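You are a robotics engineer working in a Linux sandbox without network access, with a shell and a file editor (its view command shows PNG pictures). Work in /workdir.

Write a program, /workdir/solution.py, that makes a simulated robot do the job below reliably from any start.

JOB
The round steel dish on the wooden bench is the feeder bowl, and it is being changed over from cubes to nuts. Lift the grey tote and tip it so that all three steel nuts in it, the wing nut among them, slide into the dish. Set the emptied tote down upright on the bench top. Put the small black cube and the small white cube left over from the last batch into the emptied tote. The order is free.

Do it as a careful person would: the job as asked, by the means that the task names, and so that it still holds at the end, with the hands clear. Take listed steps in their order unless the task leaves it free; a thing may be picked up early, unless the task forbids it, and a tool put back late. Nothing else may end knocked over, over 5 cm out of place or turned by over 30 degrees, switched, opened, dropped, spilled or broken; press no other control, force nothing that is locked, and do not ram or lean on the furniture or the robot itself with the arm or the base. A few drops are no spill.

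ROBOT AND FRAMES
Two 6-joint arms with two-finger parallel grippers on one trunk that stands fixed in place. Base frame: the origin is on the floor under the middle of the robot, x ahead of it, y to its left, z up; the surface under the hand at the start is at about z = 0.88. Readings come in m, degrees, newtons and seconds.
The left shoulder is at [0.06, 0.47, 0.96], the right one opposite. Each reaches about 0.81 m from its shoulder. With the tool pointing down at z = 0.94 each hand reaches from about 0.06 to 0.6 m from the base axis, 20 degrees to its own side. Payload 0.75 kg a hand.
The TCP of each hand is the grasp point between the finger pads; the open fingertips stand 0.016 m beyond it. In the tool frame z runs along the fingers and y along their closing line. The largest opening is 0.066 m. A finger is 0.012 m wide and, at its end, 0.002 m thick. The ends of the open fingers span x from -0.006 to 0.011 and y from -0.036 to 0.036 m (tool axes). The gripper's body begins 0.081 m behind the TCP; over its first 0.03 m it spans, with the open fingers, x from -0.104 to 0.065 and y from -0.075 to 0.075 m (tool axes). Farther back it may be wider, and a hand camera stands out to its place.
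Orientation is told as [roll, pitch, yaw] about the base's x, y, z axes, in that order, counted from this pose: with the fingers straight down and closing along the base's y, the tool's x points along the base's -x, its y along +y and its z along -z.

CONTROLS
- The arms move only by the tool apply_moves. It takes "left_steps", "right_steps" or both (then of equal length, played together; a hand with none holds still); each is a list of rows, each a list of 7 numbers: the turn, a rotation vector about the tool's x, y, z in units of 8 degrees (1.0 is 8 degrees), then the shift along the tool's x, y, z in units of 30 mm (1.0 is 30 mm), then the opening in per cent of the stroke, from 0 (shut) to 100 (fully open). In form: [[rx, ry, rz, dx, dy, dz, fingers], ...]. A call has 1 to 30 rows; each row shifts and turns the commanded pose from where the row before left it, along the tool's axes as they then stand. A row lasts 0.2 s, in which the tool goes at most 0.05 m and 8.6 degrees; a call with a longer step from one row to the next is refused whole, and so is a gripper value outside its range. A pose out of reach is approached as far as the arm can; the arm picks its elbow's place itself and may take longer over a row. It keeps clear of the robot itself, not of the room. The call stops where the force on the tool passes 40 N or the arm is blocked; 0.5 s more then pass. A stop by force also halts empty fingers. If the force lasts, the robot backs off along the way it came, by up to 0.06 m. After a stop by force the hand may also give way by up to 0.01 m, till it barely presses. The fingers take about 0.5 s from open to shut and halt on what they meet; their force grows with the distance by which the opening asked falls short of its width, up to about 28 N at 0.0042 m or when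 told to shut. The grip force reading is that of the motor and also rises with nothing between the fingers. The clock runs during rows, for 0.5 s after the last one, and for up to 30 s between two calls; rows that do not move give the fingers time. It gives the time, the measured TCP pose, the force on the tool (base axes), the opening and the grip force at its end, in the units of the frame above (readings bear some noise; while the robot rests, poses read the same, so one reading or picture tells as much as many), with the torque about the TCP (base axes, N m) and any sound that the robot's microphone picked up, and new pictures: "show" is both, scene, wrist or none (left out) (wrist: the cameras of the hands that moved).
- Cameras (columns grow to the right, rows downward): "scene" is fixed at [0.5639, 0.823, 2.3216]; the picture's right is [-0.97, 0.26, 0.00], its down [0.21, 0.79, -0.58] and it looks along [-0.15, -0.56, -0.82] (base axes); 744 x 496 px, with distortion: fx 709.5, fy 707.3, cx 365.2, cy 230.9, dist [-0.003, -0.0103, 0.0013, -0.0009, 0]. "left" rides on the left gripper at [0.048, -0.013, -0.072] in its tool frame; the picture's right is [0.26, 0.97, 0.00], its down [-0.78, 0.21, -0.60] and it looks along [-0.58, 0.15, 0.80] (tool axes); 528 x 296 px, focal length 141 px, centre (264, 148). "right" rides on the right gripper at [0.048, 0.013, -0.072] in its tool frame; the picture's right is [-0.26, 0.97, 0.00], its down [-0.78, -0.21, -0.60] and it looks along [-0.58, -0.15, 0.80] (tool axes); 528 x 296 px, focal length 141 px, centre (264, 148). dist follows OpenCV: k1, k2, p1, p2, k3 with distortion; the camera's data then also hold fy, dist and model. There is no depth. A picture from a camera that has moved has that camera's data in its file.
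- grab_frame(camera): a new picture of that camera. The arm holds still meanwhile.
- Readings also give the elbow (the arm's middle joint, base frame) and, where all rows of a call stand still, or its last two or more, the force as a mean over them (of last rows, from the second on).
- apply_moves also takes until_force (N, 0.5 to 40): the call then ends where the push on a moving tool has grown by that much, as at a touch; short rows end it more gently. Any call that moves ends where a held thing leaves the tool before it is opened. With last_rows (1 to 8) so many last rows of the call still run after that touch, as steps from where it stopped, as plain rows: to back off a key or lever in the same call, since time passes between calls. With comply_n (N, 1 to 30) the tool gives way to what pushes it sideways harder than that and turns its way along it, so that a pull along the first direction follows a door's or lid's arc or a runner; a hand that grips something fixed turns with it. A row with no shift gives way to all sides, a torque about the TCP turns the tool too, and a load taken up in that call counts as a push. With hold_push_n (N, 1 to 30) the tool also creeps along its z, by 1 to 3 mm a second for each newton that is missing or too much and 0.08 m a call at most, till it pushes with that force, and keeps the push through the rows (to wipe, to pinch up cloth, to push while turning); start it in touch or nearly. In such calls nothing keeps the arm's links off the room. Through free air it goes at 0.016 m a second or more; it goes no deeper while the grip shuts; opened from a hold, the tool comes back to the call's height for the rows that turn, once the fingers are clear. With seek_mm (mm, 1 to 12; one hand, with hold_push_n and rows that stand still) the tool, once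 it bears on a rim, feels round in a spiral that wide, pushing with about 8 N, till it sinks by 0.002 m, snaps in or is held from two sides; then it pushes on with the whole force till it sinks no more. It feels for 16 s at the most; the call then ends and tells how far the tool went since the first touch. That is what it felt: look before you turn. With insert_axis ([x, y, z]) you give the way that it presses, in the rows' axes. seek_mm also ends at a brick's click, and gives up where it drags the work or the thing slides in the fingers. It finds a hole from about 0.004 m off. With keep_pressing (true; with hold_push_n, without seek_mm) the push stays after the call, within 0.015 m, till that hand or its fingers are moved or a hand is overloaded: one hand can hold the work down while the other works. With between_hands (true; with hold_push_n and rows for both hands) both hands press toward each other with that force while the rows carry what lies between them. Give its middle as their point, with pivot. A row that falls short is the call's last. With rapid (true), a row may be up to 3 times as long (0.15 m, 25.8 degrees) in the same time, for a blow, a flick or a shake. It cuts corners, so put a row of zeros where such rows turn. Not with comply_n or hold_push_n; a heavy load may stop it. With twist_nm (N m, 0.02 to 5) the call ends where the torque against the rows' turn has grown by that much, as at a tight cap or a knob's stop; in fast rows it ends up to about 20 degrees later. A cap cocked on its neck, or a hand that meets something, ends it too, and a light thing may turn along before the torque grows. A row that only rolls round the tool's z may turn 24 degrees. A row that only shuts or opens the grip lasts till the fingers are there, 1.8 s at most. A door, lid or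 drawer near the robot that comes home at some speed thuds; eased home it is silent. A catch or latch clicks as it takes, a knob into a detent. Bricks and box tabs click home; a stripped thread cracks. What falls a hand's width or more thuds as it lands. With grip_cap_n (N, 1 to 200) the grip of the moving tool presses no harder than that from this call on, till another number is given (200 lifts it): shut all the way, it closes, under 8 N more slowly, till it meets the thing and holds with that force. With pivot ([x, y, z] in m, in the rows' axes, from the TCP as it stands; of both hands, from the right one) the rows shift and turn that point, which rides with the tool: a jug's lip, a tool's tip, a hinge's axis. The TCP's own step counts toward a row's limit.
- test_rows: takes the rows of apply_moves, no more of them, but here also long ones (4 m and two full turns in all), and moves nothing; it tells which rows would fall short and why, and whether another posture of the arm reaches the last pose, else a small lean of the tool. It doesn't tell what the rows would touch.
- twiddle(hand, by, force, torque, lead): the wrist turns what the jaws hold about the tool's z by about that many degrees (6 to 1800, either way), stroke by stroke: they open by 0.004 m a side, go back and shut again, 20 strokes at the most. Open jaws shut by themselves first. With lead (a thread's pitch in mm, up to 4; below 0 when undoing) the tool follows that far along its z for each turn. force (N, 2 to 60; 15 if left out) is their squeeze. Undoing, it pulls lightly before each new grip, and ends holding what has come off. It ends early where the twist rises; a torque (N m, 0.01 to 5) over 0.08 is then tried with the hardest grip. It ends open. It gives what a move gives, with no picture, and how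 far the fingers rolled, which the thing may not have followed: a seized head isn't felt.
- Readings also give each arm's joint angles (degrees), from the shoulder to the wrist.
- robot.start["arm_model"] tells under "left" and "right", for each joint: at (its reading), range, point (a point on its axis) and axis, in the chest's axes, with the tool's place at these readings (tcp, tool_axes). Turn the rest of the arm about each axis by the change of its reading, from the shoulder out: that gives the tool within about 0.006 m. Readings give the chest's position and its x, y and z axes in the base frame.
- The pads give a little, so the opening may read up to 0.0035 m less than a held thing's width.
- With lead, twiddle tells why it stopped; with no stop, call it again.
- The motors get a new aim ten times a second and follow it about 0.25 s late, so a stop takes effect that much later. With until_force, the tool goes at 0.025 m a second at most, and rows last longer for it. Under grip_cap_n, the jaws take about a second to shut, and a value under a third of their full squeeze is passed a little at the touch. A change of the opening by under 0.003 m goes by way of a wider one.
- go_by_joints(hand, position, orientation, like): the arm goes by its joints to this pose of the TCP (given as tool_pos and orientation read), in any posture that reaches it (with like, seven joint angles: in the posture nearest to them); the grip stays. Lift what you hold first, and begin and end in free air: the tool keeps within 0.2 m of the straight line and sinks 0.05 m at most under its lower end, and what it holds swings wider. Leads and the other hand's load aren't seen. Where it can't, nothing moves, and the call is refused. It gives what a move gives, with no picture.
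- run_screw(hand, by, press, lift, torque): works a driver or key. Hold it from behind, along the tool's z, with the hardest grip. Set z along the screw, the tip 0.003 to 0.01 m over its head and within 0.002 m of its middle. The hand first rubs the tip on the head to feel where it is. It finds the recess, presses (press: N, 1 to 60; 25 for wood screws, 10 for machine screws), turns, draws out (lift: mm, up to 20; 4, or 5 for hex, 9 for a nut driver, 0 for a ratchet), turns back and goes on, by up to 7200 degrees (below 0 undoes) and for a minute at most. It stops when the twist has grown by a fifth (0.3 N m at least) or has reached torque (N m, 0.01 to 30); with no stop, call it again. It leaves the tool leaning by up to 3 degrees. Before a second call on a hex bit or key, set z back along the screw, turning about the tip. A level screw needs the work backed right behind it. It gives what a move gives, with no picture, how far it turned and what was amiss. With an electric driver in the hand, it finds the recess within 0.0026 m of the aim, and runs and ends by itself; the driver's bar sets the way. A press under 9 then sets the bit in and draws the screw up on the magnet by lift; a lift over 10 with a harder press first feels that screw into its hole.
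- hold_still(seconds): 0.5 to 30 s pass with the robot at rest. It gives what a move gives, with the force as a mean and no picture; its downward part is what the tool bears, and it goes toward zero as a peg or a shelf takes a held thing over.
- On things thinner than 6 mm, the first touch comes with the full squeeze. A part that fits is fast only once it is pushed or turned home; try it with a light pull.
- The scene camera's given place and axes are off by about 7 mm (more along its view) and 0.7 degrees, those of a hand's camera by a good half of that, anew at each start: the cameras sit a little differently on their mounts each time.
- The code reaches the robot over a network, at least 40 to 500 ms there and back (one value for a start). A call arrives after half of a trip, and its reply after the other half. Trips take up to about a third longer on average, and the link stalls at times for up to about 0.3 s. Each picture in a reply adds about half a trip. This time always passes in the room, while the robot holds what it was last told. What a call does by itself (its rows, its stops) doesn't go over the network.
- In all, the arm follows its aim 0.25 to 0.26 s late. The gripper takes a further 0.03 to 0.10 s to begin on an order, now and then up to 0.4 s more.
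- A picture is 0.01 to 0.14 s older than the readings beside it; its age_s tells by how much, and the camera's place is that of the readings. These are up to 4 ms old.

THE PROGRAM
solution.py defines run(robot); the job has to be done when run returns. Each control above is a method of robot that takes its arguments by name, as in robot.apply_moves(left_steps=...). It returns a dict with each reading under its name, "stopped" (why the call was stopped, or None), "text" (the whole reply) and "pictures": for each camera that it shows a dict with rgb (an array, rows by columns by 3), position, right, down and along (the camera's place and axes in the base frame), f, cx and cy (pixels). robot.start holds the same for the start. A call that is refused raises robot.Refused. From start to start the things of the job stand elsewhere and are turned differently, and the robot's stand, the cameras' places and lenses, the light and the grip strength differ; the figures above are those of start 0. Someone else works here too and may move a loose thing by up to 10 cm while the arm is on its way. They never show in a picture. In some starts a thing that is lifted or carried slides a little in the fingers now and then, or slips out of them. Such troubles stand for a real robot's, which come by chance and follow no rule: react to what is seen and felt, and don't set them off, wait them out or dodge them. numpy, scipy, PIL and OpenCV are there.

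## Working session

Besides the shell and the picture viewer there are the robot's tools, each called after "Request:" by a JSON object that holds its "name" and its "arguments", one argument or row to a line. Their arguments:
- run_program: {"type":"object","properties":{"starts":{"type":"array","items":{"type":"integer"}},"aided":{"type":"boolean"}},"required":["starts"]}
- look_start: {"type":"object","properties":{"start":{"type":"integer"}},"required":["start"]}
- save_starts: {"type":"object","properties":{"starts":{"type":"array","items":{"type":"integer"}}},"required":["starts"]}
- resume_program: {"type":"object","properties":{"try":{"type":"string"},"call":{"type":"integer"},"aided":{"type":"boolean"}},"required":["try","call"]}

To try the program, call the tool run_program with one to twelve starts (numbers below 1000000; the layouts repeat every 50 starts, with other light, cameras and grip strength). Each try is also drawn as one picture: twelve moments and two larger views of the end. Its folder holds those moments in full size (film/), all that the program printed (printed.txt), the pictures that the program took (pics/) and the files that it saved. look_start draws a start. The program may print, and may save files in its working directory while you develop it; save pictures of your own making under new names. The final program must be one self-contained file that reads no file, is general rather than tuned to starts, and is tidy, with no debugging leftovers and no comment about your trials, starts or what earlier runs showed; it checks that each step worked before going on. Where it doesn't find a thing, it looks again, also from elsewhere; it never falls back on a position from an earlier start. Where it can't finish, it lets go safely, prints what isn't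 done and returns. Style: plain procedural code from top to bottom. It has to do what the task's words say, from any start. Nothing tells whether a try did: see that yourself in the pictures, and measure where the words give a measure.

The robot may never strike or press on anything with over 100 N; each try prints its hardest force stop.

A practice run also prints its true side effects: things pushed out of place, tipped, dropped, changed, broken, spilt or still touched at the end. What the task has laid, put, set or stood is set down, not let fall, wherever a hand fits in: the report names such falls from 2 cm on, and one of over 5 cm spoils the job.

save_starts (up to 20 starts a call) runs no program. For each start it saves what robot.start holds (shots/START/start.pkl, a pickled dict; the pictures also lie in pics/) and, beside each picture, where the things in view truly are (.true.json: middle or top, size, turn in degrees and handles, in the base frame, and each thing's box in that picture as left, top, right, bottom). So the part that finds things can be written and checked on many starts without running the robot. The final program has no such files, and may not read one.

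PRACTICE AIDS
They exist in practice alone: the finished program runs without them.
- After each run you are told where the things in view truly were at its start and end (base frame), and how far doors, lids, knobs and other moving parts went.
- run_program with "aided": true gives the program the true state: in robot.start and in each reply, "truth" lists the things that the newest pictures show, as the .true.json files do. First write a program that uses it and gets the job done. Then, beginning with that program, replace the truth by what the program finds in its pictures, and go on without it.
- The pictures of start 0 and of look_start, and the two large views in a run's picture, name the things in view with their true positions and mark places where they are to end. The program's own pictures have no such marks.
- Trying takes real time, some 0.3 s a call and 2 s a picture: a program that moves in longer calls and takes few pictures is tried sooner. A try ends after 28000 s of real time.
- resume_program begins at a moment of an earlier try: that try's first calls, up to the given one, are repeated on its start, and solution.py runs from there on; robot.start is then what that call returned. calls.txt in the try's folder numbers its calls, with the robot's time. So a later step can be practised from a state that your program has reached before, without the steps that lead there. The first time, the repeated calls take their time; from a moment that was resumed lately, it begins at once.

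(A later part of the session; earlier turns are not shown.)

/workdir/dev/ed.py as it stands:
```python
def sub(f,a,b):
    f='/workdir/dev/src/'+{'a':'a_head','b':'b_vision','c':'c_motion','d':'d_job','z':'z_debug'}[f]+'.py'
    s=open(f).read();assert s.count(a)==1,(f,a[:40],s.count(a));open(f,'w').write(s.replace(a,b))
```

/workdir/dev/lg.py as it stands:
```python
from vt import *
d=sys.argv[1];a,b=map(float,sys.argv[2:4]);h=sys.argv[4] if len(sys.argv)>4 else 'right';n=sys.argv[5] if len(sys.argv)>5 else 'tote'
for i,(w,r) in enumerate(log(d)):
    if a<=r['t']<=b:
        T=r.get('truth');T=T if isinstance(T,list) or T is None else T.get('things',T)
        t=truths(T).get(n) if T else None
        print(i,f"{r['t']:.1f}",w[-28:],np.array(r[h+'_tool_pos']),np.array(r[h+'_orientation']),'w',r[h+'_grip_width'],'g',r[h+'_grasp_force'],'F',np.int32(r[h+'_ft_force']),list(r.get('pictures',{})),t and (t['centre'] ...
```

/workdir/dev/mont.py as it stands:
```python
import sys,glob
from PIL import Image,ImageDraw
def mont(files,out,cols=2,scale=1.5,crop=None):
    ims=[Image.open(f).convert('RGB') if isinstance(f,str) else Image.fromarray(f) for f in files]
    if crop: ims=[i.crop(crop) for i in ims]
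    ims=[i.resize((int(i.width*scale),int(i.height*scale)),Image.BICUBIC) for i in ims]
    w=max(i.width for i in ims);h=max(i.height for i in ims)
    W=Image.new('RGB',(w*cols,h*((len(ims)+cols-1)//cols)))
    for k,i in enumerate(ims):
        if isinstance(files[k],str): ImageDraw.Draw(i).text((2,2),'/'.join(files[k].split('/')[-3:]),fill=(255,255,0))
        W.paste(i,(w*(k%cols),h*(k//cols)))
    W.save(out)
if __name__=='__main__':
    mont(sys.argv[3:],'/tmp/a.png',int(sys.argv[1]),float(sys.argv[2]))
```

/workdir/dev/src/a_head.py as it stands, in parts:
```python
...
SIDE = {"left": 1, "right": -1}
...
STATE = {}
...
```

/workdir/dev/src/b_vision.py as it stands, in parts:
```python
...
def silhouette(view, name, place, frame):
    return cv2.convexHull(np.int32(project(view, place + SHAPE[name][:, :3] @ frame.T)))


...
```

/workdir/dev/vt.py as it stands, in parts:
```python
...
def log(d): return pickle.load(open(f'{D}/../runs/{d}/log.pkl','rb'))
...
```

Request:
{"name": "run_program", "arguments": {
  "starts": [401,404,407,447,412,423,434,445,416,428]
}}

```text
start 401: the program ran to its end; ended at 209 s after 161 calls; force stops 0; side effects: none; picture: runs/019_start401/film.png
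truly, at the start (base frame, m): grey tote middle [0.42, 0.0, 0.94], turned -90.0 degrees; steel parts dish middle [0.496, -0.293, 0.901], turned 79.0 degrees; nut middle [0.42, 0.0, 0.888], turned -90.0 degrees; wing nut middle [0.45, -0.025, 0.894], turned -90.0 degrees; nut middle [0.42, -0.05, 0.888], turned -90.0 degrees; side bench top top [0.538, -0.12, 0.88], turned -90.0 degrees; cube middle [0.296, -0.273, 0.892], turned -173.0 degrees; cube middle [0.403, 0.182, 0.892], turned -97.0 degrees; pen middle [0.318, 0.744, 0.961], turned -93.0 degrees; pen middle [0.318, 0.786, 0.961], turned -88.0 degrees; cube middle [0.226, 0.746, 0.897], turned -89.0 degrees; spray bottle trigger middle [0.682, 0.352, 1.105], turned to -0.0 degrees (shut 0.0, open 20.0); worn pen middle [0.318, 0.828, 0.961], turned -96.0 degrees; microfibre cloth middle [0.433, -0.463, 0.883], its own corners [[0.286, -0.33, 0.883], [0.297, -0.59, 0.883], [0.563, -0.586, 0.883], [0.552, -0.327, 0.886]], 100% lying open; lid middle [0.7, -0.32, 1.09], turned -90.0 degrees; cube middle [0.226, 0.788, 0.897], turned -91.0 degrees
truly, at the end (base frame, m): grey tote middle [0.426, -0.036, 0.94], turned -91.0 degrees; steel parts dish middle [0.496, -0.293, 0.901], turned 79.0 degrees; nut middle [0.497, -0.29, 0.902], turned -180.0 degrees; wing nut middle [0.484, -0.254, 0.899], turned -17.0 degrees; nut middle [0.504, -0.265, 0.902], turned 36.0 degrees; side bench top top [0.538, -0.12, 0.88], turned -90.0 degrees; cube middle [0.425, 0.01, 0.896], turned 179.0 degrees; cube middle [0.432, -0.08, 0.896], turned -92.0 degrees
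truly, parts that move: spray bottle trigger turns from 0 (shut) to 20 (open) degrees: -0 at the start, -0 to -0 on the way, -0 at the end; second socket switch turns from -7 (shut) to 7 (open) degrees: 7 at the start, 7 to 7 on the way, 7 at the end; socket switch turns from -7 (shut) to 7 (open) degrees: -7 at the start, -7 to -7 on the way, -7 at the end
Done: tote emptied and set down
Done: nuts seen in the dish and none beside it
Done: black cube put into the tote
Done: white cube put into the tote
Done: hands clear

start 404: the program ran to its end; ended at 290 s after 191 calls; force stops 0; side effects: none; picture: runs/019_start404/film.png
truly, at the start (base frame, m): grey tote middle [0.47, 0.05, 0.94], turned -90.0 degrees; steel parts dish middle [0.526, -0.203, 0.901], turned -172.0 degrees; nut middle [0.47, 0.05, 0.888], turned -90.0 degrees; wing nut middle [0.5, 0.025, 0.894], turned -90.0 degrees; nut middle [0.47, 0.0, 0.888], turned -90.0 degrees; cube middle [0.324, -0.214, 0.892], turned 138.0 degrees; cube middle [0.42, 0.302, 0.892], turned -44.0 degrees; microfibre cloth middle [0.483, -0.413, 0.883], its own corners [[0.336, -0.28, 0.883], [0.347, -0.54, 0.883], [0.613, -0.536, 0.883], [0.602, -0.277, 0.886]], 100% lying open
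truly, at the end (base frame, m): grey tote middle [0.397, 0.04, 0.94], turned -90.0 degrees; steel parts dish middle [0.526, -0.203, 0.901], turned -172.0 degrees; nut middle [0.5, -0.233, 0.898], turned 1.0 degrees; wing nut middle [0.55, -0.236, 0.899], turned -5.0 degrees; nut middle [0.503, -0.193, 0.898], turned 49.0 degrees; side bench top top [0.588, -0.07, 0.88], turned -90.0 degrees; cube middle [0.4, 0.09, 0.896], turned -90.0 degrees; cube middle [0.402, 0.006, 0.896], turned -90.0 degrees
truly, parts that move: right side bench drawer slides from 0 (shut) to 385 (open) mm: 0 at the start, 0 to 0 on the way, 0 at the end; left side bench drawer slides from 0 (shut) to 385 (open) mm: 0 at the start, 0 to 0 on the way, 0 at the end; spray bottle trigger turns from 0 (shut) to 20 (open) degrees: -0 at the start, -0 to -0 on the way, -0 at the end
Done: tote emptied and set down
Done: nuts seen in the dish and none beside it
Done: black cube put into the tote
Done: white cube put into the tote
Done: hands clear

start 407: the program ran to its end; ended at 210 s after 157 calls; force stops 1, the hardest at 40 N; side effects: none; picture: runs/019_start407/film.png
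truly, at the start (base frame, m): grey tote middle [0.42, 0.0, 0.94], turned -90.0 degrees; steel parts dish middle [0.515, -0.284, 0.901], turned 52.0 degrees; nut middle [0.42, 0.0, 0.888], turned -90.0 degrees; wing nut middle [0.45, -0.025, 0.894], turned -90.0 degrees; nut middle [0.42, -0.05, 0.888], turned -90.0 degrees; side bench top top [0.538, -0.12, 0.88], turned -90.0 degrees; cube middle [0.279, -0.297, 0.892], turned -84.0 degrees; cube middle [0.531, 0.179, 0.892], turned 156.0 degrees; pen middle [0.318, 0.744, 0.961], turned -93.0 degrees; pen middle [0.318, 0.786, 0.961], turned -88.0 degrees; cube middle [0.226, 0.746, 0.897], turned -89.0 degrees; spray bottle trigger middle [0.682, 0.352, 1.105], turned to -0.0 degrees (shut 0.0, open 20.0); worn pen middle [0.318, 0.828, 0.961], turned -96.0 degrees; microfibre cloth middle [0.433, -0.463, 0.883], its own corners [[0.286, -0.33, 0.883], [0.297, -0.59, 0.883], [0.563, -0.586, 0.883], [0.552, -0.327, 0.886]], 100% lying open; cube middle [0.226, 0.788, 0.897], turned -91.0 degrees; lid middle [0.7, -0.32, 1.09], turned -90.0 degrees
truly, at the end (base frame, m): grey tote middle [0.398, -0.012, 0.94], turned -91.0 degrees; steel parts dish middle [0.515, -0.284, 0.901], turned 52.0 degrees; nut middle [0.515, -0.297, 0.902], turned 174.0 degrees; wing nut middle [0.485, -0.276, 0.903], turned -171.0 degrees; nut middle [0.503, -0.269, 0.902], turned -10.0 degrees; cube middle [0.395, 0.034, 0.896], turned -91.0 degrees; cube middle [0.399, -0.051, 0.896], turned -178.0 degrees
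truly, parts that move: spray bottle trigger turns from 0 (shut) to 20 (open) degrees: -0 at the start, -0 to -0 on the way, -0 at the end; socket switch turns from -7 (shut) to 7 (open) degrees: -7 at the start, -7 to -7 on the way, -7 at the end; second socket switch turns from -7 (shut) to 7 (open) degrees: 7 at the start, 7 to 7 on the way, 7 at the end
Done: tote emptied and set down
Done: nuts seen in the dish and none beside it
Done: black cube put into the tote
Done: white cube put into the tote
Done: hands clear

start 447: the program ran to its end; ended at 291 s after 169 calls; force stops 0; side effects: none; picture: runs/019_start447/film.png
truly, at the start (base frame, m): grey tote middle [0.42, 0.05, 0.94], turned -90.0 degrees; steel parts dish middle [0.567, -0.193, 0.901], turned 88.0 degrees; nut middle [0.42, 0.05, 0.888], turned -90.0 degrees; wing nut middle [0.45, 0.025, 0.894], turned -90.0 degrees; nut middle [0.42, 0.0, 0.888], turned -90.0 degrees; cube middle [0.271, -0.166, 0.892], turned -59.0 degrees; cube middle [0.432, 0.268, 0.892], turned -125.0 degrees; microfibre cloth middle [0.433, -0.413, 0.883], its own corners [[0.286, -0.28, 0.883], [0.297, -0.54, 0.883], [0.563, -0.536, 0.883], [0.552, -0.277, 0.886]], 100% lying open; pen middle [0.318, 0.794, 0.961], turned -93.0 degrees; spray bottle trigger middle [0.682, 0.402, 1.105], turned to -0.0 degrees (shut 0.0, open 20.0); pen middle [0.318, 0.836, 0.961], turned -88.0 degrees; cube middle [0.226, 0.796, 0.897], turned -89.0 degrees; desk lamp middle [0.656, -0.51, 1.108], turned -110.0 degrees; worn pen middle [0.318, 0.878, 0.961], turned -96.0 degrees
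truly, at the end (base frame, m): grey tote middle [0.377, 0.029, 0.94], turned -91.0 degrees; steel parts dish middle [0.567, -0.193, 0.901], turned 88.0 degrees; nut middle [0.582, -0.205, 0.902], turned 105.0 degrees; wing nut middle [0.544, -0.204, 0.9], turned 50.0 degrees; nut middle [0.567, -0.185, 0.902], turned 155.0 degrees; side bench top top [0.538, -0.07, 0.88], turned -90.0 degrees; cube middle [0.379, 0.082, 0.896], turned -86.0 degrees; cube middle [0.371, -0.013, 0.896], turned 179.0 degrees; microfibre cloth middle [0.433, -0.413, 0.883], its own corners [[0.286, -0.28, 0.883], [0.297, -0.54, 0.883], [0.563, -0.536, 0.883], [0.552, -0.277, 0.886]], 100% lying open
truly, parts that move: spray bottle trigger turns from 0 (shut) to 20 (open) degrees: -0 at the start, -0 to -0 on the way, -0 at the end; left side bench drawer slides from 0 (shut) to 385 (open) mm: 0 at the start, 0 to 0 on the way, 0 at the end; second socket switch turns from -7 (shut) to 7 (open) degrees: 7 at the start, 7 to 7 on the way, 7 at the end; socket switch turns from -7 (shut) to 7 (open) degrees: -7 at the start, -7 to -7 on the way, -7 at the end
Done: tote emptied and set down
Done: nuts seen in the dish and none beside it
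Done: black cube put into the tote
Done: white cube put into the tote
Done: hands clear

start 412: the program ran to its end; ended at 324 s after 181 calls; force stops 0; side effects: none; picture: runs/019_start412/film.png
truly, at the start (base frame, m): grey tote middle [0.42, -0.05, 0.94], turned -90.0 degrees; steel parts dish middle [0.464, -0.349, 0.903], turned 21.0 degrees; nut middle [0.42, -0.05, 0.888], turned -90.0 degrees; wing nut middle [0.45, -0.075, 0.894], turned -90.0 degrees; nut middle [0.42, -0.1, 0.888], turned -90.0 degrees; side bench top top [0.538, -0.17, 0.88], turned -90.0 degrees; cube middle [0.312, -0.321, 0.892], turned 177.0 degrees; cube middle [0.475, 0.188, 0.892], turned -132.0 degrees; pen middle [0.318, 0.694, 0.961], turned -93.0 degrees; pen middle [0.318, 0.736, 0.961], turned -88.0 degrees; cube middle [0.226, 0.696, 0.897], turned -89.0 degrees; worn pen middle [0.318, 0.778, 0.961], turned -96.0 degrees; cube middle [0.226, 0.738, 0.897], turned -91.0 degrees; microfibre cloth middle [0.433, -0.513, 0.883], its own corners [[0.287, -0.38, 0.883], [0.297, -0.64, 0.883], [0.563, -0.635, 0.883], [0.551, -0.377, 0.886]], 100% lying open; pen rack middle [0.318, 0.778, 0.914], turned -90.0 degrees; pen middle [0.318, 0.82, 0.961], turned -86.0 degrees
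truly, at the end (base frame, m): grey tote middle [0.388, -0.037, 0.94], turned -92.0 degrees; steel parts dish middle [0.464, -0.35, 0.902], turned 21.0 degrees; nut middle [0.435, -0.371, 0.9], turned 67.0 degrees; wing nut middle [0.441, -0.395, 0.903], turned -25.0 degrees; nut middle [0.46, -0.303, 0.898], turned 164.0 degrees; side bench top top [0.538, -0.17, 0.88], turned -90.0 degrees; cube middle [0.382, -0.035, 0.896], turned -91.0 degrees; cube middle [0.384, -0.088, 0.896], turned -93.0 degrees
truly, parts that move: second socket switch turns from -7 (shut) to 7 (open) degrees: 7 at the start, 7 to 7 on the way, 7 at the end; spray bottle trigger turns from 0 (shut) to 20 (open) degrees: -0 at the start, -0 to -0 on the way, -0 at the end; socket switch turns from -7 (shut) to 7 (open) degrees: -7 at the start, -7 to -7 on the way, -7 at the end
Done: tote emptied and set down
Done: nuts seen in the dish and none beside it
Done: black cube put into the tote
Done: white cube put into the tote
Done: hands clear

start 423: the program ran to its end; ended at 231 s after 163 calls; force stops 0; side effects: none; picture: runs/019_start423/film.png
truly, at the start (base frame, m): grey tote middle [0.42, 0.0, 0.94], turned -90.0 degrees; steel parts dish middle [0.506, -0.274, 0.901], turned -71.0 degrees; nut middle [0.42, 0.0, 0.888], turned -90.0 degrees; wing nut middle [0.45, -0.025, 0.894], turned -90.0 degrees; nut middle [0.42, -0.05, 0.888], turned -90.0 degrees; side bench top top [0.538, -0.12, 0.88], turned -90.0 degrees; cube middle [0.252, -0.191, 0.892], turned -169.0 degrees; cube middle [0.482, 0.225, 0.892], turned 58.0 degrees; pen middle [0.318, 0.744, 0.961], turned -93.0 degrees; pen middle [0.318, 0.786, 0.961], turned -88.0 degrees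; cube middle [0.226, 0.746, 0.897], turned -89.0 degrees; spray bottle trigger middle [0.682, 0.352, 1.105], turned to -0.0 degrees (shut 0.0, open 20.0); worn pen middle [0.318, 0.828, 0.961], turned -96.0 degrees; cube middle [0.226, 0.788, 0.897], turned -91.0 degrees; lid middle [0.7, -0.32, 1.09], turned -90.0 degrees; microfibre cloth middle [0.433, -0.463, 0.883], its own corners [[0.286, -0.33, 0.883], [0.297, -0.59, 0.883], [0.563, -0.586, 0.883], [0.552, -0.327, 0.886]], 100% lying open
truly, at the end (base frame, m): grey tote middle [0.42, 0.01, 0.94], turned -90.0 degrees; steel parts dish middle [0.506, -0.274, 0.901], turned -71.0 degrees; nut middle [0.506, -0.262, 0.898], turned 24.0 degrees; wing nut middle [0.464, -0.272, 0.899], turned -39.0 degrees; nut middle [0.487, -0.256, 0.902], turned -55.0 degrees; side bench top top [0.538, -0.12, 0.88], turned -90.0 degrees; cube middle [0.412, 0.047, 0.896], turned -90.0 degrees; cube middle [0.42, -0.055, 0.896], turned 91.0 degrees
truly, parts that move: spray bottle trigger turns from 0 (shut) to 20 (open) degrees: -0 at the start, -0 to -0 on the way, -0 at the end; second socket switch turns from -7 (shut) to 7 (open) degrees: 7 at the start, 7 to 7 on the way, 7 at the end; socket switch turns from -7 (shut) to 7 (open) degrees: -7 at the start, -7 to -7 on the way, -7 at the end; right side bench drawer slides from 0 (shut) to 385 (open) mm: 0 at the start, 0 to 0 on the way, 0 at the end; left side bench drawer slides from 0 (shut) to 385 (open) mm: 0 at the start, 0 to 0 on the way, 0 at the end
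Done: tote emptied and set down
Done: nuts seen in the dish and none beside it
Done: black cube put into the tote
Done: white cube put into the tote
Done: hands clear

start 434: the program ran to its end; ended at 224 s after 155 calls; force stops 0; side effects: none; picture: runs/019_start434/film.png
truly, at the start (base frame, m): grey tote middle [0.42, 0.0, 0.94], turned -90.0 degrees; steel parts dish middle [0.48, -0.288, 0.901], turned -140.0 degrees; nut middle [0.42, 0.0, 0.888], turned -90.0 degrees; wing nut middle [0.45, -0.025, 0.894], turned -90.0 degrees; nut middle [0.42, -0.05, 0.888], turned -90.0 degrees; cube middle [0.345, -0.281, 0.892], turned 30.0 degrees; cube middle [0.409, 0.205, 0.892], turned -86.0 degrees; pen middle [0.318, 0.744, 0.961], turned -93.0 degrees; pen middle [0.318, 0.786, 0.961], turned -88.0 degrees; cube middle [0.226, 0.746, 0.897], turned -89.0 degrees; spray bottle trigger middle [0.682, 0.352, 1.105], turned to -0.0 degrees (shut 0.0, open 20.0); worn pen middle [0.318, 0.828, 0.961], turned -96.0 degrees; microfibre cloth middle [0.433, -0.463, 0.883], its own corners [[0.286, -0.33, 0.883], [0.297, -0.59, 0.883], [0.563, -0.586, 0.883], [0.552, -0.327, 0.886]], 100% lying open; cube middle [0.226, 0.788, 0.897], turned -91.0 degrees; cube pallet middle [0.205, 0.788, 0.886], turned -90.0 degrees; lid middle [0.7, -0.32, 1.09], turned -90.0 degrees
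truly, at the end (base frame, m): grey tote middle [0.412, -0.005, 0.94], turned -91.0 degrees; steel parts dish middle [0.48, -0.288, 0.901], turned -140.0 degrees; nut middle [0.475, -0.286, 0.898], turned -25.0 degrees; wing nut middle [0.466, -0.314, 0.899], turned 142.0 degrees; nut middle [0.442, -0.325, 0.902], turned -60.0 degrees; cube middle [0.42, 0.037, 0.896], turned 86.0 degrees; cube middle [0.405, -0.046, 0.896], turned -92.0 degrees
truly, parts that move: spray bottle trigger turns from 0 (shut) to 20 (open) degrees: -0 at the start, -0 to -0 on the way, -0 at the end; second socket switch turns from -7 (shut) to 7 (open) degrees: 7 at the start, 7 to 7 on the way, 7 at the end; socket switch turns from -7 (shut) to 7 (open) degrees: -7 at the start, -7 to -7 on the way, -7 at the end
Done: tote emptied and set down
Done: nuts seen in the dish and none beside it
Done: black cube put into the tote
Done: white cube put into the tote
Done: hands clear

start 445: the program ran to its end; ended at 215 s after 166 calls; force stops 0; side effects: none; picture: runs/019_start445/film.png
truly, at the start (base frame, m): grey tote middle [0.42, 0.0, 0.94], turned -90.0 degrees; steel parts dish middle [0.548, -0.256, 0.901], turned -79.0 degrees; nut middle [0.42, 0.0, 0.888], turned -90.0 degrees; wing nut middle [0.45, -0.025, 0.894], turned -90.0 degrees; nut middle [0.42, -0.05, 0.888], turned -90.0 degrees; side bench top top [0.538, -0.12, 0.88], turned -90.0 degrees; cube middle [0.282, -0.185, 0.892], turned -2.0 degrees; cube middle [0.429, 0.19, 0.892], turned -81.0 degrees; pen middle [0.318, 0.744, 0.961], turned -93.0 degrees; pen middle [0.318, 0.786, 0.961], turned -88.0 degrees; cube middle [0.226, 0.746, 0.897], turned -89.0 degrees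; spray bottle trigger middle [0.682, 0.352, 1.105], turned to -0.0 degrees (shut 0.0, open 20.0); worn pen middle [0.318, 0.828, 0.961], turned -96.0 degrees; cube middle [0.226, 0.788, 0.897], turned -91.0 degrees; cube pallet middle [0.205, 0.788, 0.886], turned -90.0 degrees; pen rack middle [0.318, 0.828, 0.914], turned -90.0 degrees
truly, at the end (base frame, m): grey tote middle [0.439, 0.005, 0.94], turned -90.0 degrees; steel parts dish middle [0.548, -0.256, 0.901], turned -79.0 degrees; nut middle [0.561, -0.27, 0.898], turned 120.0 degrees; wing nut middle [0.533, -0.286, 0.9], turned 104.0 degrees; nut middle [0.519, -0.271, 0.901], turned 112.0 degrees; side bench top top [0.538, -0.12, 0.88], turned -90.0 degrees; cube middle [0.443, 0.043, 0.896], turned 88.0 degrees; cube middle [0.433, -0.039, 0.896], turned -92.0 degrees
truly, parts that move: spray bottle trigger turns from 0 (shut) to 20 (open) degrees: -0 at the start, -0 to -0 on the way, -0 at the end; second socket switch turns from -7 (shut) to 7 (open) degrees: 7 at the start, 7 to 7 on the way, 7 at the end; right side bench drawer slides from 0 (shut) to 385 (open) mm: 0 at the start, 0 to 0 on the way, 0 at the end; socket switch turns from -7 (shut) to 7 (open) degrees: -7 at the start, -7 to -7 on the way, -7 at the end
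Done: tote emptied and set down
Done: nuts seen in the dish and none beside it
Done: black cube put into the tote
Done: white cube put into the tote
Done: hands clear

start 416: the program ran to its end; ended at 204 s after 156 calls; force stops 0; side effects: none; picture: runs/019_start416/film.png
truly, at the start (base frame, m): grey tote middle [0.42, 0.0, 0.94], turned -90.0 degrees; steel parts dish middle [0.49, -0.27, 0.901], turned 22.0 degrees; nut middle [0.42, 0.0, 0.888], turned -90.0 degrees; wing nut middle [0.45, -0.025, 0.894], turned -90.0 degrees; nut middle [0.42, -0.05, 0.888], turned -90.0 degrees; side bench top top [0.538, -0.12, 0.88], turned -90.0 degrees; cube middle [0.278, -0.179, 0.892], turned -46.0 degrees; cube middle [0.446, 0.211, 0.892], turned -170.0 degrees; pen middle [0.318, 0.744, 0.961], turned -93.0 degrees; pen middle [0.318, 0.786, 0.961], turned -88.0 degrees; cube middle [0.226, 0.746, 0.897], turned -89.0 degrees; spray bottle trigger middle [0.682, 0.352, 1.105], turned to -0.0 degrees (shut 0.0, open 20.0); worn pen middle [0.318, 0.828, 0.961], turned -96.0 degrees; cube middle [0.226, 0.788, 0.897], turned -91.0 degrees; cube pallet middle [0.205, 0.788, 0.886], turned -90.0 degrees; pen rack middle [0.318, 0.828, 0.914], turned -90.0 degrees
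truly, at the end (base frame, m): grey tote middle [0.443, 0.001, 0.94], turned -90.0 degrees; steel parts dish middle [0.49, -0.27, 0.901], turned 22.0 degrees; nut middle [0.449, -0.27, 0.898], turned -101.0 degrees; wing nut middle [0.453, -0.304, 0.9], turned -43.0 degrees; nut middle [0.483, -0.293, 0.898], turned -9.0 degrees; side bench top top [0.538, -0.12, 0.88], turned -90.0 degrees; cube middle [0.432, 0.044, 0.896], turned 90.0 degrees; cube middle [0.446, -0.046, 0.896], turned -178.0 degrees
truly, parts that move: spray bottle trigger turns from 0 (shut) to 20 (open) degrees: -0 at the start, -0 to -0 on the way, -0 at the end; second socket switch turns from -7 (shut) to 7 (open) degrees: 7 at the start, 7 to 7 on the way, 7 at the end; socket switch turns from -7 (shut) to 7 (open) degrees: -7 at the start, -7 to -7 on the way, -7 at the end; desk lamp switch slides from 0 (shut) to 2 (open) mm: -0 at the start, -0 to -0 on the way, -0 at the end; right side bench drawer slides from 0 (shut) to 385 (open) mm: 0 at the start, 0 to 0 on the way, 0 at the end
Done: tote emptied and set down
NOT DONE: nuts seen in the dish and none beside it
Done: black cube put into the tote
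Done: white cube put into the tote
Done: hands clear

start 428: the program ran to its end; ended at 217 s after 162 calls; force stops 0; side effects: none; picture: runs/019_start428/film.png
truly, at the start (base frame, m): grey tote middle [0.42, 0.0, 0.94], turned -90.0 degrees; steel parts dish middle [0.556, -0.254, 0.901], turned 14.0 degrees; nut middle [0.42, 0.0, 0.888], turned -90.0 degrees; wing nut middle [0.45, -0.025, 0.894], turned -90.0 degrees; nut middle [0.42, -0.05, 0.888], turned -90.0 degrees; side bench top top [0.538, -0.12, 0.88], turned -90.0 degrees; cube middle [0.262, -0.231, 0.892], turned 4.0 degrees; cube middle [0.31, 0.195, 0.892], turned 15.0 degrees; pen middle [0.318, 0.744, 0.961], turned -93.0 degrees; pen middle [0.318, 0.786, 0.961], turned -88.0 degrees; spray bottle trigger middle [0.682, 0.352, 1.105], turned to -0.0 degrees (shut 0.0, open 20.0); cube middle [0.226, 0.746, 0.897], turned -89.0 degrees; worn pen middle [0.318, 0.828, 0.961], turned -96.0 degrees; lid middle [0.7, -0.32, 1.09], turned -90.0 degrees; microfibre cloth middle [0.433, -0.463, 0.883], its own corners [[0.286, -0.33, 0.883], [0.297, -0.59, 0.883], [0.563, -0.586, 0.883], [0.552, -0.327, 0.886]], 100% lying open; cube middle [0.226, 0.788, 0.897], turned -91.0 degrees
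truly, at the end (base frame, m): grey tote middle [0.413, -0.001, 0.94], turned -90.0 degrees; steel parts dish middle [0.556, -0.254, 0.901], turned 14.0 degrees; nut middle [0.557, -0.248, 0.898], turned -102.0 degrees; wing nut middle [0.576, -0.27, 0.899], turned -71.0 degrees; nut middle [0.515, -0.247, 0.902], turned 136.0 degrees; cube middle [0.415, 0.037, 0.896], turned 89.0 degrees; cube middle [0.419, -0.044, 0.896], turned 5.0 degrees
truly, parts that move: spray bottle trigger turns from 0 (shut) to 20 (open) degrees: -0 at the start, -0 to -0 on the way, -0 at the end; right side bench drawer slides from 0 (shut) to 385 (open) mm: 0 at the start, 0 to 0 on the way, 0 at the end; second socket switch turns from -7 (shut) to 7 (open) degrees: 7 at the start, 7 to 7 on the way, 7 at the end; socket switch turns from -7 (shut) to 7 (open) degrees: -7 at the start, -7 to -7 on the way, -7 at the end; left side bench drawer slides from 0 (shut) to 385 (open) mm: 0 at the start, 0 to 0 on the way, 0 at the end
Done: tote emptied and set down
Done: nuts seen in the dish and none beside it
Done: black cube put into the tote
Done: white cube put into the tote
Done: hands clear
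```

```bash
cd /workdir/dev; python3 sm.py 019
```

```text
== 019_start401 glint [0.091] clutter [1878.0] nov [0.035] dish 0.6
== 019_start404 glint [0.065] clutter [2241.0] nov [0.03] dish 0.68
== 019_start407 glint [0.051] clutter [1511.0] nov [0.016] dish 0.58
   !! 145.4 stow_cube/stow_cube stopped in row 1 (right hand): the force on the tool passed its limit at 40 N (the readings are from after the stop); the
== 019_start412 glint [0.109] clutter [2058.0] nov [0.033] dish 0.62
== 019_start416 glint [0.05] clutter [2185.0] nov [0.217] dish 0.68
== 019_start423 glint [0.072] clutter [1913.0] nov [0.024] dish 0.57
== 019_start428 glint [0.037] clutter [1622.0] nov [0.03] dish 0.57
== 019_start434 glint [0.05] clutter [1853.0] nov [0.018] dish 0.67
== 019_start445 glint [0.039] clutter [1857.0] nov [0.047] dish 0.65
== 019_start447 glint [0.07] clutter [1972.0] nov [0.027] dish 0.5
```

```bash
cd /workdir/dev; grep -n -B12 -A8 '145.4' ../runs/019_start407/out.txt | cut -c1-220; cat > /tmp/n.py <<'E'
from vt import *
L=log('019_start416');S=[(w,r) for w,r in L if 'scene' in (r.get('pictures') or {})]
print([(w,r['t']) for w,r in S])
a=[r for w,r in S if w=='locate']
im=np.hstack([a[0]['pictures']['scene']['rgb'],a[1]['pictures']['scene']['rgb']])
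cv2.imwrite('/tmp/a.png',im[...,::-1])
E
PYTHONPATH=. python3 /tmp/n.py
```

```text
80-    search tote scene [0.51 0.51 0.22] [ 0.404 -0.021  0.875] [0 0 0]
81-    search dish scene [0.72 0.72 0.71] [ 0.513 -0.279  0.886] [ 0  0 -1]
82-    search black cube scene [0.81 0.33 0.32] [ 0.28  -0.3    0.878] [0 0 7]
83-    search white cube scene [0.71 0.5  0.34] [0.528 0.178 0.88 ] [-1  0 62]
84-    pick right [ 0.     0.342 -0.94 ] True
85-    put (array([-0.   ,  0.039,  0.029]), array([ 0.   ,  0.574, -0.819]))
86-139.5 stow_cube/stow_cube/close_in r [ 0.287 -0.343  1.073] err [1 0 2] lead [-1  0  0] F 15 w 0.0529 q [ 13 -21 111  20  88 -83]
87-140.5 stow_cube/stow_cube/close_in r [ 0.286 -0.343  1.028] err [0 0 1] lead [-1  0  0] F 13 w 0.0529 q [ 14 -21 120  20  79 -86]
88-    search black cube wrist [0.76 0.34 0.34] [ 0.278 -0.287  0.873] [0 0 1]
89-143.2 stow_cube/stow_cube/close_in r [ 0.281 -0.305  0.94 ] err [0 0 0] lead [-1  0 -6] F 8 w 0.0529 q [ 22 -15 132  23  57 -80]
90-    search black cube wrist [0.78] [ 0.279 -0.293  0.875] [0 1 1]
91-144.5 stow_cube/stow_cube/close_in r [ 0.28  -0.294  0.901] err [0 0 1] lead [-1  0 -7] F 14 w 0.0528 q [ 25  -9 136  26  48 -82]
92:!! 145.4 stow_cube/stow_cube stopped in row 1 (right hand): the force on the tool passed its limit at 40 N (the readings are from after the stop); the commanded pose is now the me
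93-148.0 stow_cube/stow_cube r [ 0.274 -0.295  0.933] err [ -3  -2 -17] lead [2 2 9] F 11 w 0.0239 q [ 25 -13 132  22  58 -76]
94-    put (array([-0.   ,  0.039,  0.029]), array([ 0.   ,  0.574, -0.819]))
95-152.0 stow_cube/stow_cube/close_in r [ 0.404 -0.084  1.064] err [ 0 -3  4] lead [0 3 0] F 27 w 0.0239 q [ 45  25  53   8  89 -36]
96-    search tote wrist [0.65 0.65 0.65] [ 0.399 -0.014  0.88 ] [ 1  0 -2]
97-156.1 stow_cube/stow_cube/close_in r [ 0.399 -0.065  1.031] err [0 0 0] lead [-3 -2 16] F 21 w 0.0239 q [ 40  16  80  30  60 -56]
98-159.4 stow_cube/stow_cube/close_in r [0.399 0.021 0.921] err [0 0 0] lead [0 4 2] F 22 w 0.0239 q [ 48  34  73  30  47 -55]
99-    lowered right [3 5 5]
100-167.2 stow_cube/stow_cube r [ 0.399 -0.057  1.042] err [  2   4 -12] lead [-2 -4 16] F 17 w 0.0389 q [ 41  19  74  28  65 -52]Traceback (most recent call last):
  File "/tmp/n.py", line 1, in <module>
    from vt import *
  File "/workdir/dev/vt.py", line 3, in <module>
    exec(''.join(open(D+'/src/'+f+'.py').read() for f in('a_head','b_vision','c_motion','d_job')))
    ~~~~^^^^^^^^^^^^^^^^^^^^^^^^^^^^^^^^^^^^^^^^^^^^^^^^^^^^^^^^^^^^^^^^^^^^^^^^^^^^^^^^^^^^^^^^^^
  File "<string>", line 10, in <module>
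ModuleNotFoundError: No module named 'cv2'
```

View /tmp/a.png

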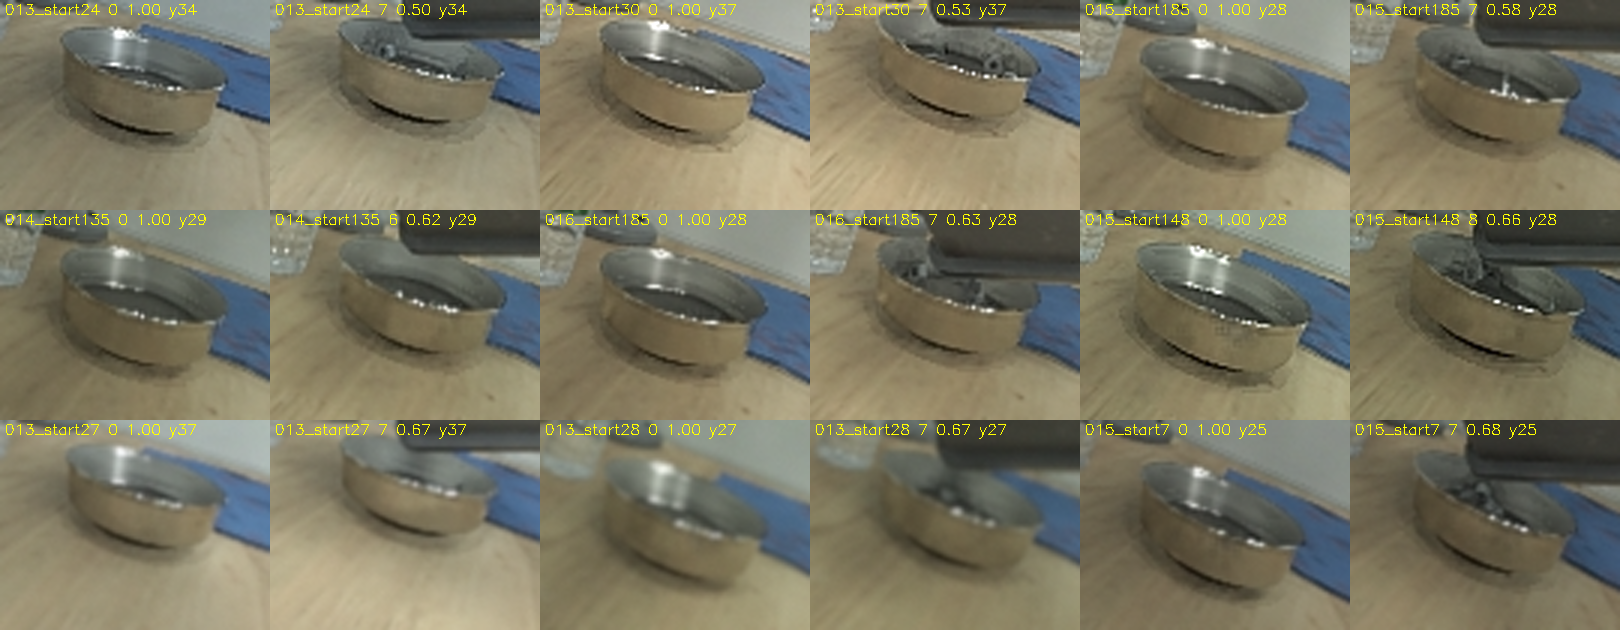

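```bash
cd /workdir/dev; cp /tmp/n.py u1.py; python3 u1.py; python3 lg.py 019_start407 142 149 right | cut -c1-220
```

```text
[('start', 0.0), ('locate', 5.1), ('take_tote/take_tote', 15.8), ('set_tote_down', 93.0), ('set_tote_down', 105.2), ('locate', 127.4), ('stow_cube/stow_cube/locate', 127.4), ('stow_cube/stow_cube/locate', 168.2)]
99 142.4 stow_cube/stow_cube/close_in [ 0.281 -0.305  0.95 ] [ -0.1 -21.5  91.5] w 0.0529 g 0.1 F [1 0 7] [] None
100 143.2 stow_cube/stow_cube/close_in [ 0.281 -0.305  0.94 ] [  0.8 -21.   90.9] w 0.0529 g 0.1 F [1 0 8] [] None
101 143.2 stow_cube/stow_cube/close_in [ 0.281 -0.305  0.94 ] [  0.8 -21.   90.9] w 0.0529 g 0.1 F [1 0 8] ['right'] None
102 144.5 stow_cube/stow_cube/close_in [ 0.28  -0.294  0.901] [  1.2 -20.7  90.7] w 0.0528 g 1.0 F [ 2 -2 13] [] None
103 145.4 stow_cube/stow_cube [ 0.277 -0.293  0.9  ] [  1.7 -20.6  90.7] w 0.0258 g 1.9 F [-3  0 -4] [] None
104 146.6 stow_cube/stow_cube [ 0.277 -0.293  0.901] [  1.7 -20.6  90.7] w 0.0239 g 30.1 F [-1  0  0] [] None
105 148.0 stow_cube/stow_cube [ 0.274 -0.295  0.933] [  3.9 -19.5  89.7] w 0.0239 g 30.1 F [  0  -1 -11] [] None
```

View /tmp/a.png

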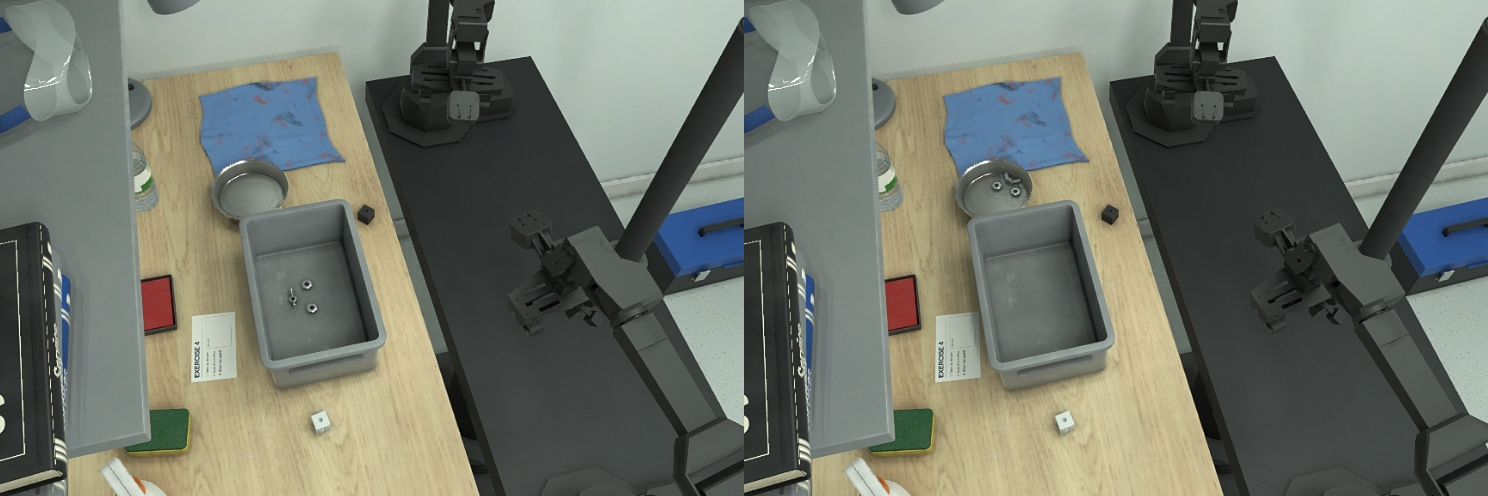

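```bash
cd /workdir/dev; grep -n 'search\|novelty\|shift\|free\|held' ../runs/019_start416/out.txt | head -50 | cut -c1-200
```

```text
4:    search tote scene [0.64 0.63 0.63] [ 0.438 -0.009  0.897] [-1  0  0]
5:    search dish scene [0.59 0.54 0.18] [ 0.508 -0.284  0.896] [-3  0 -1]
6:    search black cube scene [0.85 0.49 0.4 ] [ 0.293 -0.199  0.88 ] [ 0  0 43]
7:    search white cube scene [0.71 0.47 0.41] [0.463 0.198 0.879] [0 0 8]
9:    search tote wrist [0.62 0.62 0.43] [0.415 0.016 0.903] [ 3 -1  0]
11:    search tote wrist [0.65 0.65 0.64] [0.414 0.021 0.897] [ 2 -1  0]
13:    search tote scene [0.48 0.46 0.28] [ 0.432 -0.009  0.895] [0 0 0]
14:    search dish scene [0.62 0.53 0.18] [ 0.508 -0.285  0.896] [-2  0  0]
15:    shift [-0.022  0.012  0.   ]
25:    held True [0.364 0.386] [20 12 20] [6 9 1]
28:    held True [0.367 0.358] [24  8 23] [7 9 1]
31:    held True [0.484 0.482] [30  6 19] [9 8 1]
34:    held True [0.496 0.495] [33  4 17] [ 8 10  2]
37:    held True [0.461 0.46 ] [35  5 17] [ 7 10  1]
40:    held True [0.427 0.426] [37  2 15] [ 6 10  2]
43:    held True [0.405 0.405] [37  0 17] [ 5 11  1]
46:    held True [0.406 0.405] [38  0 17] [ 5 11  1]
49:    held True [0.415 0.414] [38  0 16] [ 4 11  1]
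56:    search dish scene [0.34 0.22 0.17] [ 0.487 -0.281  0.886] [-2  0  3]
57:    search black cube scene [0.83 0.37 0.28] [ 0.271 -0.186  0.881] [ 0  0 43]
58:    search white cube scene [0.72 0.42 0.42] [0.441 0.212 0.88 ] [0 0 7]
61:    free [ 0.03  -0.002  0.   ]
63:    held True [0.548 0.552] [ 2 -2 -6] [2 8 0]
69:    search dish wrist [0.82 0.81 0.81] [ 0.487 -0.259  0.896] [ 2 -1  6]
72:    search tote wrist [0.61 0.61 0.61] [0.44  0.011 0.898] [ 3 -2  2]
75:    search tote scene [0.61 0.6  0.51] [ 0.441 -0.001  0.896] [-1  0  0]
76:    search dish scene [0.55 0.54 0.54] [ 0.485 -0.282  0.887] [ 0 -1  2]
77:    search black cube scene [0.84 0.43 0.35] [ 0.271 -0.186  0.881] [ 0  0 43]
78:    search white cube scene [0.72 0.47 0.39] [0.441 0.212 0.881] [0 0 7]
79:    novelty 0.21732028
80:    search tote scene [0.59 0.59 0.56] [ 0.441 -0.002  0.895] [-1  0  0]
81:    search dish scene [0.56 0.54 0.53] [ 0.486 -0.273  0.896] [-2  0  3]
82:    search black cube scene [0.83 0.43 0.35] [ 0.271 -0.187  0.881] [ 0  0 43]
83:    search white cube scene [0.72 0.47 0.38] [0.441 0.211 0.879] [0 0 8]
88:    search black cube wrist [0.88] [ 0.262 -0.167  0.876] [ 0 -1 46]
90:    search black cube wrist [0.87 0.87] [ 0.265 -0.171  0.878] [ 2  0 44]
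95:    search tote wrist [0.7 0.7 0.7] [0.44  0.011 0.898] [ 3 -2  1]
101:    search tote wrist [0.66 0.66 0.66] [0.44  0.011 0.898] [ 3 -1  2]
102:    search black cube wrist [0.55 0.52 0.23] [0.428 0.05  0.906] [ 2 -1  1]
105:    search tote scene [0.61 0.58 0.22] [ 0.441 -0.002  0.894] [-1  0  0]
106:    search dish scene [0.55 0.54 0.16] [ 0.485 -0.284  0.885] [ 0 -1  1]
107:    search black cube scene [0.57 0.36 0.35] [0.43  0.035 0.882] [ 0 -1  4]
108:    search white cube scene [0.72 0.47 0.39] [0.441 0.212 0.879] [0 0 7]
113:    search white cube wrist [0.75 0.74] [0.431 0.211 0.875] [0 3 7]
115:    search white cube wrist [0.69 0.69 0.1 ] [0.435 0.204 0.876] [0 0 4]
120:    search tote wrist [0.76 0.76 0.76] [0.447 0.003 0.871] [ 3 -2  0]
126:    search tote wrist [0.7 0.7 0.7] [0.444 0.005 0.872] [ 3 -2  0]
127:    search white cube wrist [0.66 0.63 0.21] [ 0.444 -0.043  0.874] [-2  0  1]
```

```bash
cd /workdir/dev; cat > /tmp/e.py <<'E'
import sys;sys.path.insert(0,'.')
from ed import sub
sub('b','''    for name, pose in [*before["map"].items(), *after["map"].items()]:
        outline = silhouette(after, name, *pose)
        cv2.fillConvexPoly(change, outline, 0)
        cv2.polylines(change, [outline], True, 0, 18 if name == "tote" else 10)
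''','''    for view in (before, after):
        for name, pose in view["map"].items():
            outline = silhouette(view, name, *pose)
            cv2.fillConvexPoly(change, outline, 0)
            cv2.polylines(change, [outline], True, 0, 18 if name == "tote" else 10)
''')
sub('d','''    home, frame = STATE["first scene"]["map"]["tote"]
    best = None
''','''    home, frame = STATE["first scene"]["map"]["tote"]
    home, best = home + STATE["scene shift"], None
''')
E
python3 /tmp/e.py; grep -l 'passed its limit' ../runs/01[2-9]*/out.txt; grep -h 'passed its limit' ../runs/01[2-9]*/out.txt | cut -c1-140
cat > u2.py <<'E'
from vt import *
rows=[]
for p in sorted(glob.glob('../runs/01[2-9]*')):
    d=p.split('/')[-1]
    try: L=log(d)
    except Exception: continue
    for i in range(1,len(L)):
        w,r=L[i];q=L[i-1][1]
        for h in SIDE:
            if 'stow' in w and 0.05<q[h+'_grip_width']<0.056 and r[h+'_grip_width']<0.04:
                rows.append((d,h,q[h+'_tool_pos'][2],r[h+'_tool_pos'][2]-q[h+'_tool_pos'][2],q[h+'_ft_force'][2],r[h+'_ft_force'][2],r[h+'_grip_width']))
for r in sorted(rows,key=lambda r:r[2])[:25]: print(r)
A=np.array([r[2:] for r in rows]);print(len(A));print(np.percentile(A,[0,5,25,50,75,95,100],axis=0))
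E
python3 u2.py
```

```text
../runs/012_start4/out.txt
../runs/012_start47/out.txt
../runs/014_start144/out.txt
../runs/015_start144/out.txt
../runs/015_start146/out.txt
../runs/015_start185/out.txt
../runs/015_start4/out.txt
../runs/016_start136/out.txt
../runs/019_start407/out.txt
!! 24.3 take_tote stopped in row 3 (right hand): the force on the tool passed its limit at 40 N (the readings are from after the stop); the 
!! 26.1 take_tote stopped in row 4 (right hand): the force on the tool passed its limit at 40 N (the readings are from after the stop); the 
!! 257.5 stow_cube/lower stopped in row 1 (left hand): the force on the tool passed its limit at 40 N (the readings are from after the stop)
!! 26.5 take_tote stopped in row 1 (right hand): the force on the tool passed its limit at 40 N (the readings are from after the stop); the 
!! 28.1 take_tote stopped in row 5 (right hand): the force on the tool passed its limit at 40 N (the readings are from after the stop); the 
!! 24.4 take_tote stopped in row 2 (right hand): the force on the tool passed its limit at 40 N (the readings are from after the stop); the 
!! 26.2 take_tote stopped in row 5 (right hand): the force on the tool passed its limit at 40 N (the readings are from after the stop); the 
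!! 24.6 take_tote stopped in row 1 (right hand): the force on the tool passed its limit at 40 N (the readings are from after the stop); the 
!! 26.5 take_tote stopped in row 6 (right hand): the force on the tool passed its limit at 40 N (the readings are from after the stop); the 
!! 26.1 take_tote stopped in row 1 (right hand): the force on the tool passed its limit at 40 N (the readings are from after the stop); the 
!! 27.9 take_tote stopped in row 5 (right hand): the force on the tool passed its limit at 40 N (the readings are from after the stop); the 
!! 25.7 take_tote stopped in row 1 (right hand): the force on the tool passed its limit at 40 N (the readings are from after the stop); the 
!! 27.4 take_tote stopped in row 5 (right hand): the force on the tool passed its limit at 40 N (the readings are from after the stop); the 
!! 105.4 tip_tote stopped in row 4 (right hand): the force on the tool passed its limit at 40 N (the readings are from after the stop); the 
!! 106.8 tip_tote stopped in row 4 (right hand): the force on the tool passed its limit at 40 N (the readings are from after the stop); the 
!! 114.6 let_go/set_tote_down stopped in row 4 (right hand): the force on the tool passed its limit at 40 N (the readings are from after the
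!! 145.4 stow_cube/stow_cube stopped in row 1 (right hand): the force on the tool passed its limit at 40 N (the readings are from after the 
('018_start305', 'left', 0.8942, -0.0004999999999999449, 6.3, 11.9, 0.0239)
('015_start149', 'left', 0.8948, -0.000200000000000089, 5.0, 4.7, 0.0236)
('018_start336', 'right', 0.8948, -0.000300000000000078, 10.6, 5.9, 0.0244)
('019_start407', 'left', 0.8955, -9.999999999998899e-05, -0.3, 0.5, 0.0241)
('014_start140', 'left', 0.8958, -0.0013000000000000789, 6.1, 7.5, 0.0245)
('013_start32', 'right', 0.896, -0.0007000000000000339, 7.0, 7.2, 0.0239)
('014_start136', 'right', 0.8966, 0.0007000000000000339, 2.4, -0.4, 0.024)
('019_start428', 'left', 0.8972, -0.00039999999999995595, 2.5, 3.7, 0.0242)
('019_start434', 'right', 0.8981, -0.0010000000000000009, 6.9, 4.3, 0.024)
('013_start33', 'left', 0.8982, 0.00029999999999996696, 4.9, 4.7, 0.0)
('015_start148', 'right', 0.8983, -0.0007000000000000339, 6.2, 4.5, 0.024)
('014_start137', 'right', 0.8984, -0.0008000000000000229, 7.0, 5.8, 0.0238)
('012_start4', 'left', 0.8985, -9.999999999998899e-05, 12.5, 4.8, 0.024)
('019_start428', 'right', 0.8985, -0.00019999999999997797, 7.1, 6.6, 0.0238)
('014_start143', 'left', 0.8988, 0.00019999999999997797, 2.3, 3.6, 0.0241)
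('012_start18', 'left', 0.899, 0.0, 6.2, 5.3, 0.0238)
('018_start304', 'right', 0.8991, -0.0010999999999999899, 4.9, 6.2, 0.0241)
('019_start416', 'left', 0.8992, -0.0007000000000000339, 5.0, 6.6, 0.0242)
('013_start28', 'left', 0.8993, -0.0015999999999999348, 6.3, 3.6, 0.0242)
('017_start306', 'right', 0.8998, -0.000500000000000056, 6.8, 5.2, 0.0238)
('018_start308', 'left', 0.8998, -9.999999999998899e-05, 7.4, 5.5, 0.0242)
('012_start18', 'right', 0.9, -0.0010000000000000009, 2.3, 0.3, 0.0239)
('012_start19', 'right', 0.9002, -0.00039999999999995595, 13.5, 19.7, 0.0241)
('013_start33', 'right', 0.9002, -0.0010000000000000009, 5.7, 2.0, 0.0238)
('013_start33', 'left', 0.9004, -0.0010000000000000009, 4.9, 7.8, 0.024)
113
[[ 0.894 -0.002 -8.2   -5.4    0.   ]
 [ 0.896 -0.002 -2.    -0.44   0.024]
 [ 0.901 -0.001  3.1    2.7    0.024]
 [ 0.904 -0.001  5.9    5.2    0.024]
 [ 0.907 -0.     6.5    6.6    0.024]
 [ 0.911  0.001 10.18   9.8    0.025]
 [ 0.921  0.003 15.4   19.7    0.029]]
```

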